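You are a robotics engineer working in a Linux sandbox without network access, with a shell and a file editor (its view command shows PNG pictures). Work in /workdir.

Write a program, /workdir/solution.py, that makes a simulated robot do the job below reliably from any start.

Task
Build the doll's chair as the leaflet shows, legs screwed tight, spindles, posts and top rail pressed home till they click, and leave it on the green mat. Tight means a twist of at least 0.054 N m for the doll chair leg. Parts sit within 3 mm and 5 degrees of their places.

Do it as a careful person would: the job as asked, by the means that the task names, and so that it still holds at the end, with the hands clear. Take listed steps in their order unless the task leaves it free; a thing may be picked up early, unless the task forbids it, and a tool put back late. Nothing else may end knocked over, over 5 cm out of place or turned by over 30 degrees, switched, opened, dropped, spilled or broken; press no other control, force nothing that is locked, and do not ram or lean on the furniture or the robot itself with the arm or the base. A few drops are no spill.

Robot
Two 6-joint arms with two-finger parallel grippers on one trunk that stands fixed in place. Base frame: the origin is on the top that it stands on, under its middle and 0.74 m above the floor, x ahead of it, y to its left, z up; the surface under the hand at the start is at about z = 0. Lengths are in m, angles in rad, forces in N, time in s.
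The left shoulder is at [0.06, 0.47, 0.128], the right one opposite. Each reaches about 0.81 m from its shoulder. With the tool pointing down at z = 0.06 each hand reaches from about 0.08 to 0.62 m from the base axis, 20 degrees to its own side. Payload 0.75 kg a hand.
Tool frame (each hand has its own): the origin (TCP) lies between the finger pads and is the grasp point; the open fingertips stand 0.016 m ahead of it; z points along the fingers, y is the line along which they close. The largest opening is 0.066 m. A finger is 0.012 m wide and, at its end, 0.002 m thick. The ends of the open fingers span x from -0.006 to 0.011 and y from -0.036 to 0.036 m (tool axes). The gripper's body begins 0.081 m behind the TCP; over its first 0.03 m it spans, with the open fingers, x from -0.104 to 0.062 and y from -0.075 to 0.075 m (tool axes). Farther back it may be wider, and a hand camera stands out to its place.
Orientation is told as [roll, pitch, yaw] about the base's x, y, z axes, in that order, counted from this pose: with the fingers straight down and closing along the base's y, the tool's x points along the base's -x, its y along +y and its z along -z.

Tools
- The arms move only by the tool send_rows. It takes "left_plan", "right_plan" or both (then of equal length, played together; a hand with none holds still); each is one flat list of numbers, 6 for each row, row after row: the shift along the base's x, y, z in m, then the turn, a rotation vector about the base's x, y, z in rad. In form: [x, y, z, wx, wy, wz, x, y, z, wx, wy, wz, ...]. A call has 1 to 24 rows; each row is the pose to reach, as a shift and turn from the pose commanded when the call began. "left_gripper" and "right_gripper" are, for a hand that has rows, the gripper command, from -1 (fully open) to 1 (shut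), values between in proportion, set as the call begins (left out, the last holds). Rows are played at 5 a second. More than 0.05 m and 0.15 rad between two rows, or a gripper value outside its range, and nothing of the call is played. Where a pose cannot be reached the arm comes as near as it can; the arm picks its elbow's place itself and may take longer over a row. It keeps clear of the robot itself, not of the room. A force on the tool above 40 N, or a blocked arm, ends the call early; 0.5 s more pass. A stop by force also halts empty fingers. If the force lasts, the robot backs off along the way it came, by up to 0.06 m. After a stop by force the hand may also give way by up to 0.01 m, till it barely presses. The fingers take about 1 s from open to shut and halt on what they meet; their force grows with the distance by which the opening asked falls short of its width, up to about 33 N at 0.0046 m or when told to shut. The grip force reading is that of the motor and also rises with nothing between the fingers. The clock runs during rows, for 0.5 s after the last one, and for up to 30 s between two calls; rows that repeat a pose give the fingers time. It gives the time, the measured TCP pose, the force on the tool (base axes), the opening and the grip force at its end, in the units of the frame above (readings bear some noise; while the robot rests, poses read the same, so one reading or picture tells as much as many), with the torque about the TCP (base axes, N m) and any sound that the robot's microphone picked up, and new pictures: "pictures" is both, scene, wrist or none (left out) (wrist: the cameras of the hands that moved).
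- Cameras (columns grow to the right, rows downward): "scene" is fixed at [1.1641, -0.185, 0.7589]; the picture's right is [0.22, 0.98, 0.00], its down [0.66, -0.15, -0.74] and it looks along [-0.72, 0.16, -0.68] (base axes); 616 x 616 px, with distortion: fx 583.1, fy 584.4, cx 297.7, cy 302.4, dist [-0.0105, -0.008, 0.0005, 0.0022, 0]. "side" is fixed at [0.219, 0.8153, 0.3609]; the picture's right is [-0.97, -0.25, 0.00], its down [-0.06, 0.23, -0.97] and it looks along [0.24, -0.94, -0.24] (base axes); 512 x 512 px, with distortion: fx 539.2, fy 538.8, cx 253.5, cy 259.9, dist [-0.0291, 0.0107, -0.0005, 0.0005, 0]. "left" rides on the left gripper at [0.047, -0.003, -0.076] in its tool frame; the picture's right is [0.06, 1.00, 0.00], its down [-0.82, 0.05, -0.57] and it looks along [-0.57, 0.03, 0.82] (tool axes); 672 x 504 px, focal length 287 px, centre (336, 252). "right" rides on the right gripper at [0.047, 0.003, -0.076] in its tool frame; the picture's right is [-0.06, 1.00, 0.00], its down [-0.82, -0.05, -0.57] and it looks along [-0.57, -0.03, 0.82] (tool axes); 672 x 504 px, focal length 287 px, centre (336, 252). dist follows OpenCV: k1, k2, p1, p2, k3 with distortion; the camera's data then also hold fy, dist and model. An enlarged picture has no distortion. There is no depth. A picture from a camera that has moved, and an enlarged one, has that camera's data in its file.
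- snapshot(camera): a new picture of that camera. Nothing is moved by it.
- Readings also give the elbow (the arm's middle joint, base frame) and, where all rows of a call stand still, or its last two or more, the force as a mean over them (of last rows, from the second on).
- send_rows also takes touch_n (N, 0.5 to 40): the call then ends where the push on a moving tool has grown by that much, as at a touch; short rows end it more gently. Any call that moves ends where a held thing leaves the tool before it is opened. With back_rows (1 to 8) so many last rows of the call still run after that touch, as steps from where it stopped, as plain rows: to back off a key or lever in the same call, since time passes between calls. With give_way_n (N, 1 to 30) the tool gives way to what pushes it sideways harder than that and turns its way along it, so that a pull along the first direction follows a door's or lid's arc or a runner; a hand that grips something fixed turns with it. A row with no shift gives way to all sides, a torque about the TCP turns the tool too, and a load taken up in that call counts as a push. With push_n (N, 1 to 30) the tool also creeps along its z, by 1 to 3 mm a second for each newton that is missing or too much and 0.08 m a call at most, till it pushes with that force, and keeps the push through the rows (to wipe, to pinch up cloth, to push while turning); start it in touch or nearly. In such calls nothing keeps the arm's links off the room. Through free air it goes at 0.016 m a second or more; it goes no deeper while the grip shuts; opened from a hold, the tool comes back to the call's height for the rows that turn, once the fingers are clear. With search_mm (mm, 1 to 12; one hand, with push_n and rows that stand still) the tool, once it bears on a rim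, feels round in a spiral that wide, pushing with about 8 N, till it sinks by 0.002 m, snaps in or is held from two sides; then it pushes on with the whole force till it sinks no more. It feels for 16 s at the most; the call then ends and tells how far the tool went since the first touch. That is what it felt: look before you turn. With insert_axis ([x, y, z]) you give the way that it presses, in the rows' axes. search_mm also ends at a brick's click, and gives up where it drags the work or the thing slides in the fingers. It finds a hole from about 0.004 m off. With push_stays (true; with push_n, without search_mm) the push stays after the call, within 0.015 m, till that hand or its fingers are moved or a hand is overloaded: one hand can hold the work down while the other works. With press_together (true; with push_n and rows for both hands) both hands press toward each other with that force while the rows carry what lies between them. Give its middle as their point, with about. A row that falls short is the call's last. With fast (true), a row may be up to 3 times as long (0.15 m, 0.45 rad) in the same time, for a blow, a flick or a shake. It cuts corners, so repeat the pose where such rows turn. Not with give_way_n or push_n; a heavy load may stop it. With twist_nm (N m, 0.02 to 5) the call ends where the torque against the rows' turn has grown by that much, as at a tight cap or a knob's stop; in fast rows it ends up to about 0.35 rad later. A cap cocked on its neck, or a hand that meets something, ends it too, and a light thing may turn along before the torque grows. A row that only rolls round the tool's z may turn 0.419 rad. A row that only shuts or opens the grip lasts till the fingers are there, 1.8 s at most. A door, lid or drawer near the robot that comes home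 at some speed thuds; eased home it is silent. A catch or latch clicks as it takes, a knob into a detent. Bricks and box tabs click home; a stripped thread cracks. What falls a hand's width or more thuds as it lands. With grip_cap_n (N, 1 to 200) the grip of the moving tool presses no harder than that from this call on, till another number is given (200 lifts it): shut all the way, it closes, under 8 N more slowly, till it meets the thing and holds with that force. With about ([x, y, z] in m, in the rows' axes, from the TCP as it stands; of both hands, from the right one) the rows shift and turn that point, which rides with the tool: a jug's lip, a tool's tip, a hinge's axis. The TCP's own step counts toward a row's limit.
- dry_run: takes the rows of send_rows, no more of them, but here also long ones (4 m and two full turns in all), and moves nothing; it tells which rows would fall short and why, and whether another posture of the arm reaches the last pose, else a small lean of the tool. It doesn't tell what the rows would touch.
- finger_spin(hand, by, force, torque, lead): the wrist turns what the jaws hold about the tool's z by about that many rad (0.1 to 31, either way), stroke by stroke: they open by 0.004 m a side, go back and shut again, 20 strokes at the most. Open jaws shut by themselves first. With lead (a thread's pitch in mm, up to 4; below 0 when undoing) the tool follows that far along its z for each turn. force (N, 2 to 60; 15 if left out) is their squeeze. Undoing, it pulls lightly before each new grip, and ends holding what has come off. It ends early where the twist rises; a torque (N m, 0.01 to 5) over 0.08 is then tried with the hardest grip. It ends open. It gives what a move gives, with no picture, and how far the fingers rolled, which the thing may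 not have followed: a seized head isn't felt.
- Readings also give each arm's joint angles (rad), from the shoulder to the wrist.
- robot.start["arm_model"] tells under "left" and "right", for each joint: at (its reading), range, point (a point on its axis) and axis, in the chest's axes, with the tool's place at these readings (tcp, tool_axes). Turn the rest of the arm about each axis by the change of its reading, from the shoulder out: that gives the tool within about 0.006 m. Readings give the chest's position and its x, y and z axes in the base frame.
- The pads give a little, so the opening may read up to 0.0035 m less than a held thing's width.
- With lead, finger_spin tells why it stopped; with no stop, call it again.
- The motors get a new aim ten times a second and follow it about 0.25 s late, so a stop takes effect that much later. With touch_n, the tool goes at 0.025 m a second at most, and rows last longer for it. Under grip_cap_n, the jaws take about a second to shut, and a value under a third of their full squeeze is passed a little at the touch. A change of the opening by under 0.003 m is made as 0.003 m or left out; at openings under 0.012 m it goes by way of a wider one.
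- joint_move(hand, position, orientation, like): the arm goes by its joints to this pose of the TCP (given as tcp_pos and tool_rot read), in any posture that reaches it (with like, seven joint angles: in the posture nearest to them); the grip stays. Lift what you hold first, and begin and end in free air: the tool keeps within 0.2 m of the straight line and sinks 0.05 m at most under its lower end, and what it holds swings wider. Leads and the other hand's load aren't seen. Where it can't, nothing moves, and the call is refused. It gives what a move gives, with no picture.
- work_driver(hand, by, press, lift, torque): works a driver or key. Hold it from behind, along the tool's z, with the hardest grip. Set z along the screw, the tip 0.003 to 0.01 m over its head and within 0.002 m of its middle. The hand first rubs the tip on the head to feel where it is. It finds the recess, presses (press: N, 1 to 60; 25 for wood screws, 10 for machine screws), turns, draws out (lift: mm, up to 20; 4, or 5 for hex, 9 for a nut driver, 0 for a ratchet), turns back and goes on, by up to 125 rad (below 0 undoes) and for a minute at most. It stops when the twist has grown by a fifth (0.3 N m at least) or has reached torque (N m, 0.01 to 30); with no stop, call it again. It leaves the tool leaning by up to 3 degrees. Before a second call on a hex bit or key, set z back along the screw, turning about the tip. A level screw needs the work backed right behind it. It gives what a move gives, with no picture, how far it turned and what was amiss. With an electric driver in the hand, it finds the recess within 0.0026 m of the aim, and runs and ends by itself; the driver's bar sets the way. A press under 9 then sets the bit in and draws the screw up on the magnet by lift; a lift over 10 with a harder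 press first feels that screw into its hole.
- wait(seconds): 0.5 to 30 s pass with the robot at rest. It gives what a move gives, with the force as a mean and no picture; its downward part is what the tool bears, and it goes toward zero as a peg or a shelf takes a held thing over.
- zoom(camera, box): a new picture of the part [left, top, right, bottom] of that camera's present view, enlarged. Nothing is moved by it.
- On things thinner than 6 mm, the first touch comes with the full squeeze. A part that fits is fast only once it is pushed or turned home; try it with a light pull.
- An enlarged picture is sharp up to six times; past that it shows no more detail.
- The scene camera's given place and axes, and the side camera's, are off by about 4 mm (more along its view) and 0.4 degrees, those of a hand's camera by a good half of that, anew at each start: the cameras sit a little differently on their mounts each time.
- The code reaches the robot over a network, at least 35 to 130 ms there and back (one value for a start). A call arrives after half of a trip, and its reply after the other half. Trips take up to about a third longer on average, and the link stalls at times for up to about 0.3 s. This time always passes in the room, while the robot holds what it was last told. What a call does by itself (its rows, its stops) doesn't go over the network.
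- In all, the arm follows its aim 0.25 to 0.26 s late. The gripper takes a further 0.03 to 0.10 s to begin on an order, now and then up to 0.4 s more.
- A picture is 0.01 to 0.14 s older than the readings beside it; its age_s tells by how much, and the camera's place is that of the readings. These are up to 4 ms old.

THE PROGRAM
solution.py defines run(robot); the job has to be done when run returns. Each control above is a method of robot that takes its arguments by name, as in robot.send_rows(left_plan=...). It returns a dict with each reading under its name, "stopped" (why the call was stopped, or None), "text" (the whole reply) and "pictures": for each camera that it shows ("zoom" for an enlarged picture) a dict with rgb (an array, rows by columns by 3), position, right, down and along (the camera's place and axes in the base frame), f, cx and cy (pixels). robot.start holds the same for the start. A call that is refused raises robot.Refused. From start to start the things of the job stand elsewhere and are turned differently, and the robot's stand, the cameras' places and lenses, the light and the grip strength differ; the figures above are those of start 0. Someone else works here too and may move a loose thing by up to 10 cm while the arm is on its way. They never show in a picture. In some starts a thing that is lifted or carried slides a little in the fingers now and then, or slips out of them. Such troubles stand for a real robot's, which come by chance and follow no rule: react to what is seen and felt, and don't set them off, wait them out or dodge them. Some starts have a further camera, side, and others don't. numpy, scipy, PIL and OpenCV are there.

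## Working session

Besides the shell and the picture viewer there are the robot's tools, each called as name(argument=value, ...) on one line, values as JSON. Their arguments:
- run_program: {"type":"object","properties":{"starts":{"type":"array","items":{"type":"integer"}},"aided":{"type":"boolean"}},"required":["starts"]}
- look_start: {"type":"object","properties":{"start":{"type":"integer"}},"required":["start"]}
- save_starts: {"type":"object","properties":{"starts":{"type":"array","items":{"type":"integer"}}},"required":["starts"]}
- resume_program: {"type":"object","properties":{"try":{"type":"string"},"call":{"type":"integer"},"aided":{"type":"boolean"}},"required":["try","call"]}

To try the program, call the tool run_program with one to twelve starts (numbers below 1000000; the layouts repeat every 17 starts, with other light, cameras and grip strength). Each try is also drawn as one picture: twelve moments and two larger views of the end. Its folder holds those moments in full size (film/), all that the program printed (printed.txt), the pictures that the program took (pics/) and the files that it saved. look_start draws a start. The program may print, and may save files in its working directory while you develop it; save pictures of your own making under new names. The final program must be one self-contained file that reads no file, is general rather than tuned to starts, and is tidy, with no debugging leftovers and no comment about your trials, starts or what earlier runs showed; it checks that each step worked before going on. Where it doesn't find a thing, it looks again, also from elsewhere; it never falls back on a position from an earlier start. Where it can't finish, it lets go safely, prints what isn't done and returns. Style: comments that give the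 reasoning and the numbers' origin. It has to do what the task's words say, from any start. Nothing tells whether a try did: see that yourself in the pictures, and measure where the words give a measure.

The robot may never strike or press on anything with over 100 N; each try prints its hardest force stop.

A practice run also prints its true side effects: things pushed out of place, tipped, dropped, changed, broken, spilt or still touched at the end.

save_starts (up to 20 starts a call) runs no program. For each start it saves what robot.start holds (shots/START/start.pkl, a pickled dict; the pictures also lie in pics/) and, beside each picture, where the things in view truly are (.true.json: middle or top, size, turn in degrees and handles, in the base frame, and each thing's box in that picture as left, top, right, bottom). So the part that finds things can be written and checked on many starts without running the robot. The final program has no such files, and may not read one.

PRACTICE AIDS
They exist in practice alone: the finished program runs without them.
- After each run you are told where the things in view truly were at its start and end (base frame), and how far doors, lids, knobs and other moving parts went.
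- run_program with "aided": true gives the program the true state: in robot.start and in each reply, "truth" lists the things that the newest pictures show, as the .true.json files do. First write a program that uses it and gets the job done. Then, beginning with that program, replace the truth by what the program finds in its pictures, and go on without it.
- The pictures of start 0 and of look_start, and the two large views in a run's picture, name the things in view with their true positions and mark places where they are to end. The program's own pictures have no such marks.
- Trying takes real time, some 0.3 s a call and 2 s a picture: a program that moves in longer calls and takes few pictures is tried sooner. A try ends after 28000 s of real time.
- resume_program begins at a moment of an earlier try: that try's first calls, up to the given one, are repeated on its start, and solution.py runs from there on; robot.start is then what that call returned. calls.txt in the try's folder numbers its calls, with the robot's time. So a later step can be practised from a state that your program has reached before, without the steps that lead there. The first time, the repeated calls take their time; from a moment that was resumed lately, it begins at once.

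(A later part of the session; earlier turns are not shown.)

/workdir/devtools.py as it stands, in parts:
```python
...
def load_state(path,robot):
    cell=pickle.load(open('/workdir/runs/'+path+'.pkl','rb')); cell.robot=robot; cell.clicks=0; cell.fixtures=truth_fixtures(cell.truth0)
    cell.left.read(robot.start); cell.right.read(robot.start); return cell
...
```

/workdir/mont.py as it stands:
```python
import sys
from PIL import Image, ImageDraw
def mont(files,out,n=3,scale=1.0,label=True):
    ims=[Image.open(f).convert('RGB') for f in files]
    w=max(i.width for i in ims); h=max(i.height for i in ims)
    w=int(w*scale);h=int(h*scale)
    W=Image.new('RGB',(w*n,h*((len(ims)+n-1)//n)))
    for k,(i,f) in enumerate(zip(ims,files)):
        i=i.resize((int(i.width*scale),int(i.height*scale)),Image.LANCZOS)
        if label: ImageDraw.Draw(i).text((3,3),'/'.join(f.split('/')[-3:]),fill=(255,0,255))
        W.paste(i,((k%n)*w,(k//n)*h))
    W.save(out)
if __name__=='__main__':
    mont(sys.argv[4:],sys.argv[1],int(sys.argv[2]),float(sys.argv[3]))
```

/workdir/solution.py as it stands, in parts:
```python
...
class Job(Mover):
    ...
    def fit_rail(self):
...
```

View /workdir/view/a.png

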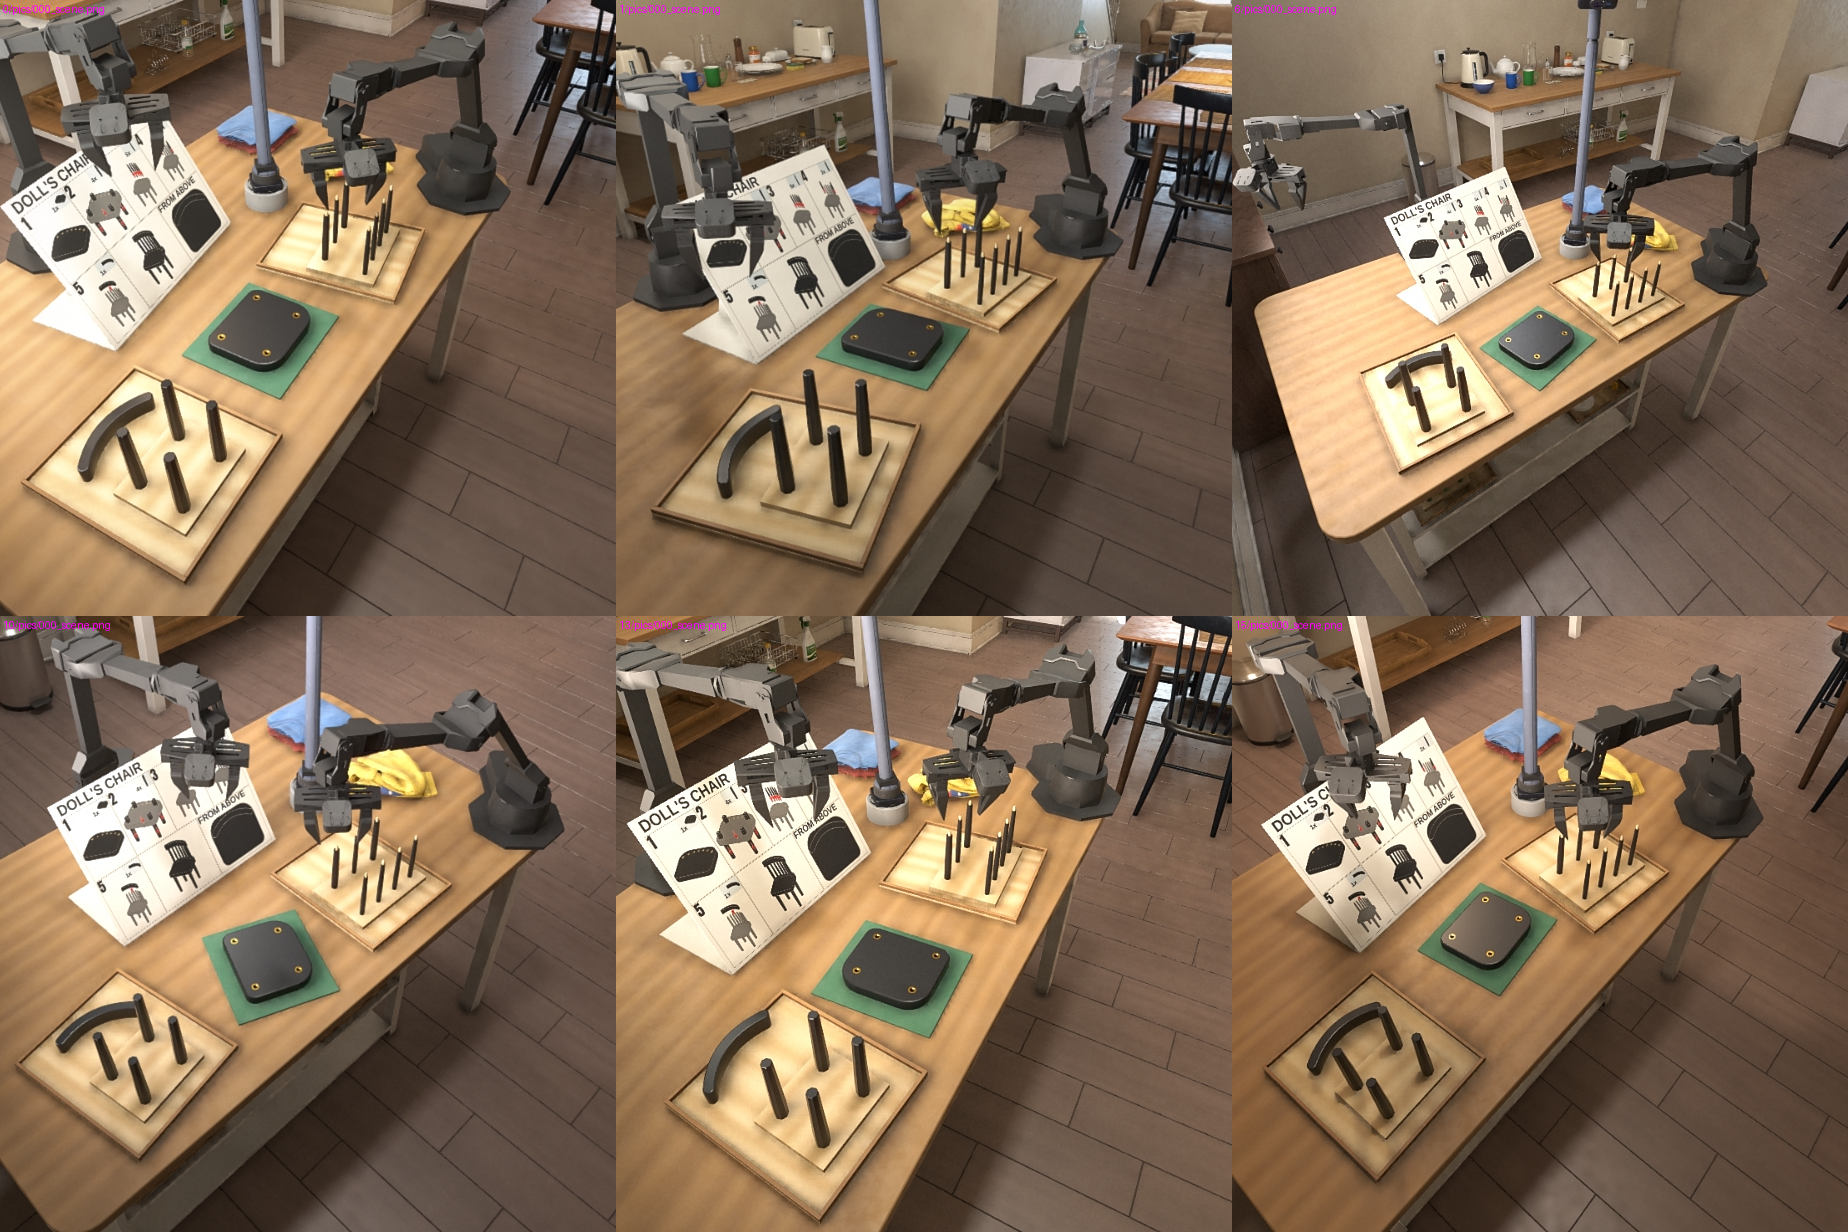

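```bash
cd /workdir; cat > e3.py <<'E'
import sys; sys.path.insert(0,'/workdir')
from devtools import *
@guarded
def run(robot):
    cell=load_state('032_start3/rods',robot)
    cell.fit_rail()
E
cp e3.py solution.py; tail -2 runs/032_start3/calls.txt
```

```text
1033 1593.7 s send_rows
1034 1595.6 s send_rows
```

resume_program(try="032_start3", call=1034, aided=true)

```text
start 3: the program ran to its end; ended at 1669 s after 61 calls; force stops 0; side effects: none; picture: runs/033_start3/film.png
truly, at the start (base frame, m): green mat top [0.435, -0.071, 0.005], turned -62.0 degrees; doll chair seat middle [0.435, -0.071, 0.016], turned -62.0 degrees; doll chair leg middle [0.753, -0.268, 0.074], turned 136.0 degrees; doll chair leg middle [0.688, -0.205, 0.074], turned 136.0 degrees; doll chair leg middle [0.701, -0.322, 0.074], turned 136.0 degrees; doll chair leg middle [0.636, -0.259, 0.074], turned 136.0 degrees; corner post middle [0.247, 0.079, 0.069], turned 128.0 degrees; thin spindle middle [0.328, 0.122, 0.069], turned 128.0 degrees; thin spindle middle [0.297, 0.162, 0.069], turned 128.0 degrees; thin spindle middle [0.211, 0.127, 0.069], turned 128.0 degrees; thin spindle middle [0.267, 0.202, 0.069], turned 128.0 degrees; thin spindle middle [0.236, 0.241, 0.069], turned 128.0 degrees; corner post middle [0.174, 0.175, 0.069], turned 128.0 degrees; top rail middle [0.579, -0.38, 0.021], turned 124.0 degrees; leaflet middle [0.165, -0.247, 0.133], turned 126.0 degrees; green mat middle [0.435, -0.071, 0.003], turned -62.0 degrees
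truly, at the end (base frame, m): green mat top [0.433, -0.071, 0.005], turned -62.0 degrees; doll chair seat middle [0.42, -0.053, 0.141], turned 35.0 degrees; doll chair leg middle [0.354, -0.05, 0.071], turned -77.0 degrees; doll chair leg middle [0.4, -0.126, 0.071], turned 59.0 degrees; doll chair leg middle [0.495, -0.058, 0.071], turned 155.0 degrees; doll chair leg middle [0.439, 0.01, 0.071], turned -121.0 degrees; corner post middle [0.451, 0.013, 0.205], turned 153.0 degrees; thin spindle middle [0.426, 0.01, 0.205], turned 154.0 degrees; thin spindle middle [0.388, -0.008, 0.205], turned 125.0 degrees; thin spindle middle [0.406, 0.002, 0.205], turned 165.0 degrees; thin spindle middle [0.358, -0.039, 0.205], turned 164.0 degrees; thin spindle middle [0.372, -0.022, 0.205], turned 125.0 degrees; corner post middle [0.346, -0.061, 0.205], turned 126.0 degrees; top rail middle [0.394, -0.018, 0.273], turned 35.0 degrees; green mat middle [0.433, -0.071, 0.003], turned -62.0 degrees; spindle tray middle [0.227, 0.139, 0.008], turned 128.0 degrees
```

```bash
cd /workdir; cat runs/033_start3/notes.txt | cut -c1-190 | head -120; ls runs/033_start3/*.jpg
```

```text
[0 1596s] rail 0.3380140367962205
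[3 1600s] pick [1.1, -0.9, 0.7, 3.6, -3.0, 9.2] [0.64 0.54]
[7 1608s] opening 0.0166
[15 1622s] work [-0.2, 0.1, 0.0, 0.0, 0.0, -3.1] 0.69 0
[15 1622s] discs 0 [0.0, 0.0, 0.0]
[16 1622s] held [3.8, 3.0, -0.5, 6.3, -21.2, 23.3] [0.67 0.19 0.  ]
[16 1622s] held [2.4, -1.5, 0.9, -6.6, 0.2, 109.2] [0.73 0.71 0.  ]
[31 1643s] enter [0.5, 4.6] [-0.1, 0.1, -4.6]
[33 1643s] work [-0.1, 0.1, 0.0, 0.0, 0.0, 1.3] 0.4 0.8
[33 1643s] discs 0 [0.0, 0.0, 0.0]
[34 1643s] held [-0.3, 0.6, -1.4, 13.9, 12.9, 2.5] [0.64 0.57 0.  ]
[34 1643s] entered [0.2, 0.6, -6.0]
[35 1643s] ([0.395, -0.017, 0.276], 35.0, 0, [0.261, 0.291])
[36 1646s] push 3 [1.7, 0.5, 2.3, -0.8, -10.3, 1.1] [ 0.4  1.2 -0.8]
[37 1647s] push 6 [1.8, 0.8, 2.5, -0.6, -11.1, 4.1] [ 0.1 -1.6 -0.9]
[38 1647s] push 9 [1.8, 0.8, 2.4, -0.6, -11.1, 4.2] [ 0.5 -1.   1.5]
[39 1648s] push 12 [1.2, 0.3, 3.7, -1.3, -5.0, 3.0] [ 4.1  7.5 10.8]
[40 1649s] push 15 [1.3, 0.3, 3.8, -1.3, -5.0, 3.0] [ 0.  -0.7  7.4]
[43 1651s] started 3.8 ([0.394, -0.018, 0.276], 35.0, 1, [0.261, 0.292])
[46 1656s] ([0.394, -0.017, 0.274], 35.0, 0, [0.259, 0.289])
[53 1662s] push 3 [0.0, -0.4, -0.3, -1.8, 2.3, 2.1] [-0.9 -0.1  5. ]
[54 1663s] push 6 [0.1, -0.4, -0.1, 1.8, 3.9, 0.4] [0. 0. 8.]
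   >> 55 send_rows ['heard: snap']
[55 1664s] push 9 [0.8, -0.7, 1.2, 5.2, -2.3, -1.5] [ 0.  -0.8 11. ]
[58 1666s] pressed 0.5 1.2 1 ([0.394, -0.018, 0.273], 35.0, 0, [0.258, 0.288])
[61 1668s] ([0.394, -0.018, 0.273], 35.0, 0, [0.258, 0.288]) ([0.42, -0.053, 0.141], 35.0, 0, [0.13, 0.152])
runs/033_start3/k0003_pick.jpg
runs/033_start3/k0016_inspect.jpg
runs/033_start3/k0034_inspect.jpg
runs/033_start3/k0049_rail.jpg
runs/033_start3/k0049_work.jpg
```

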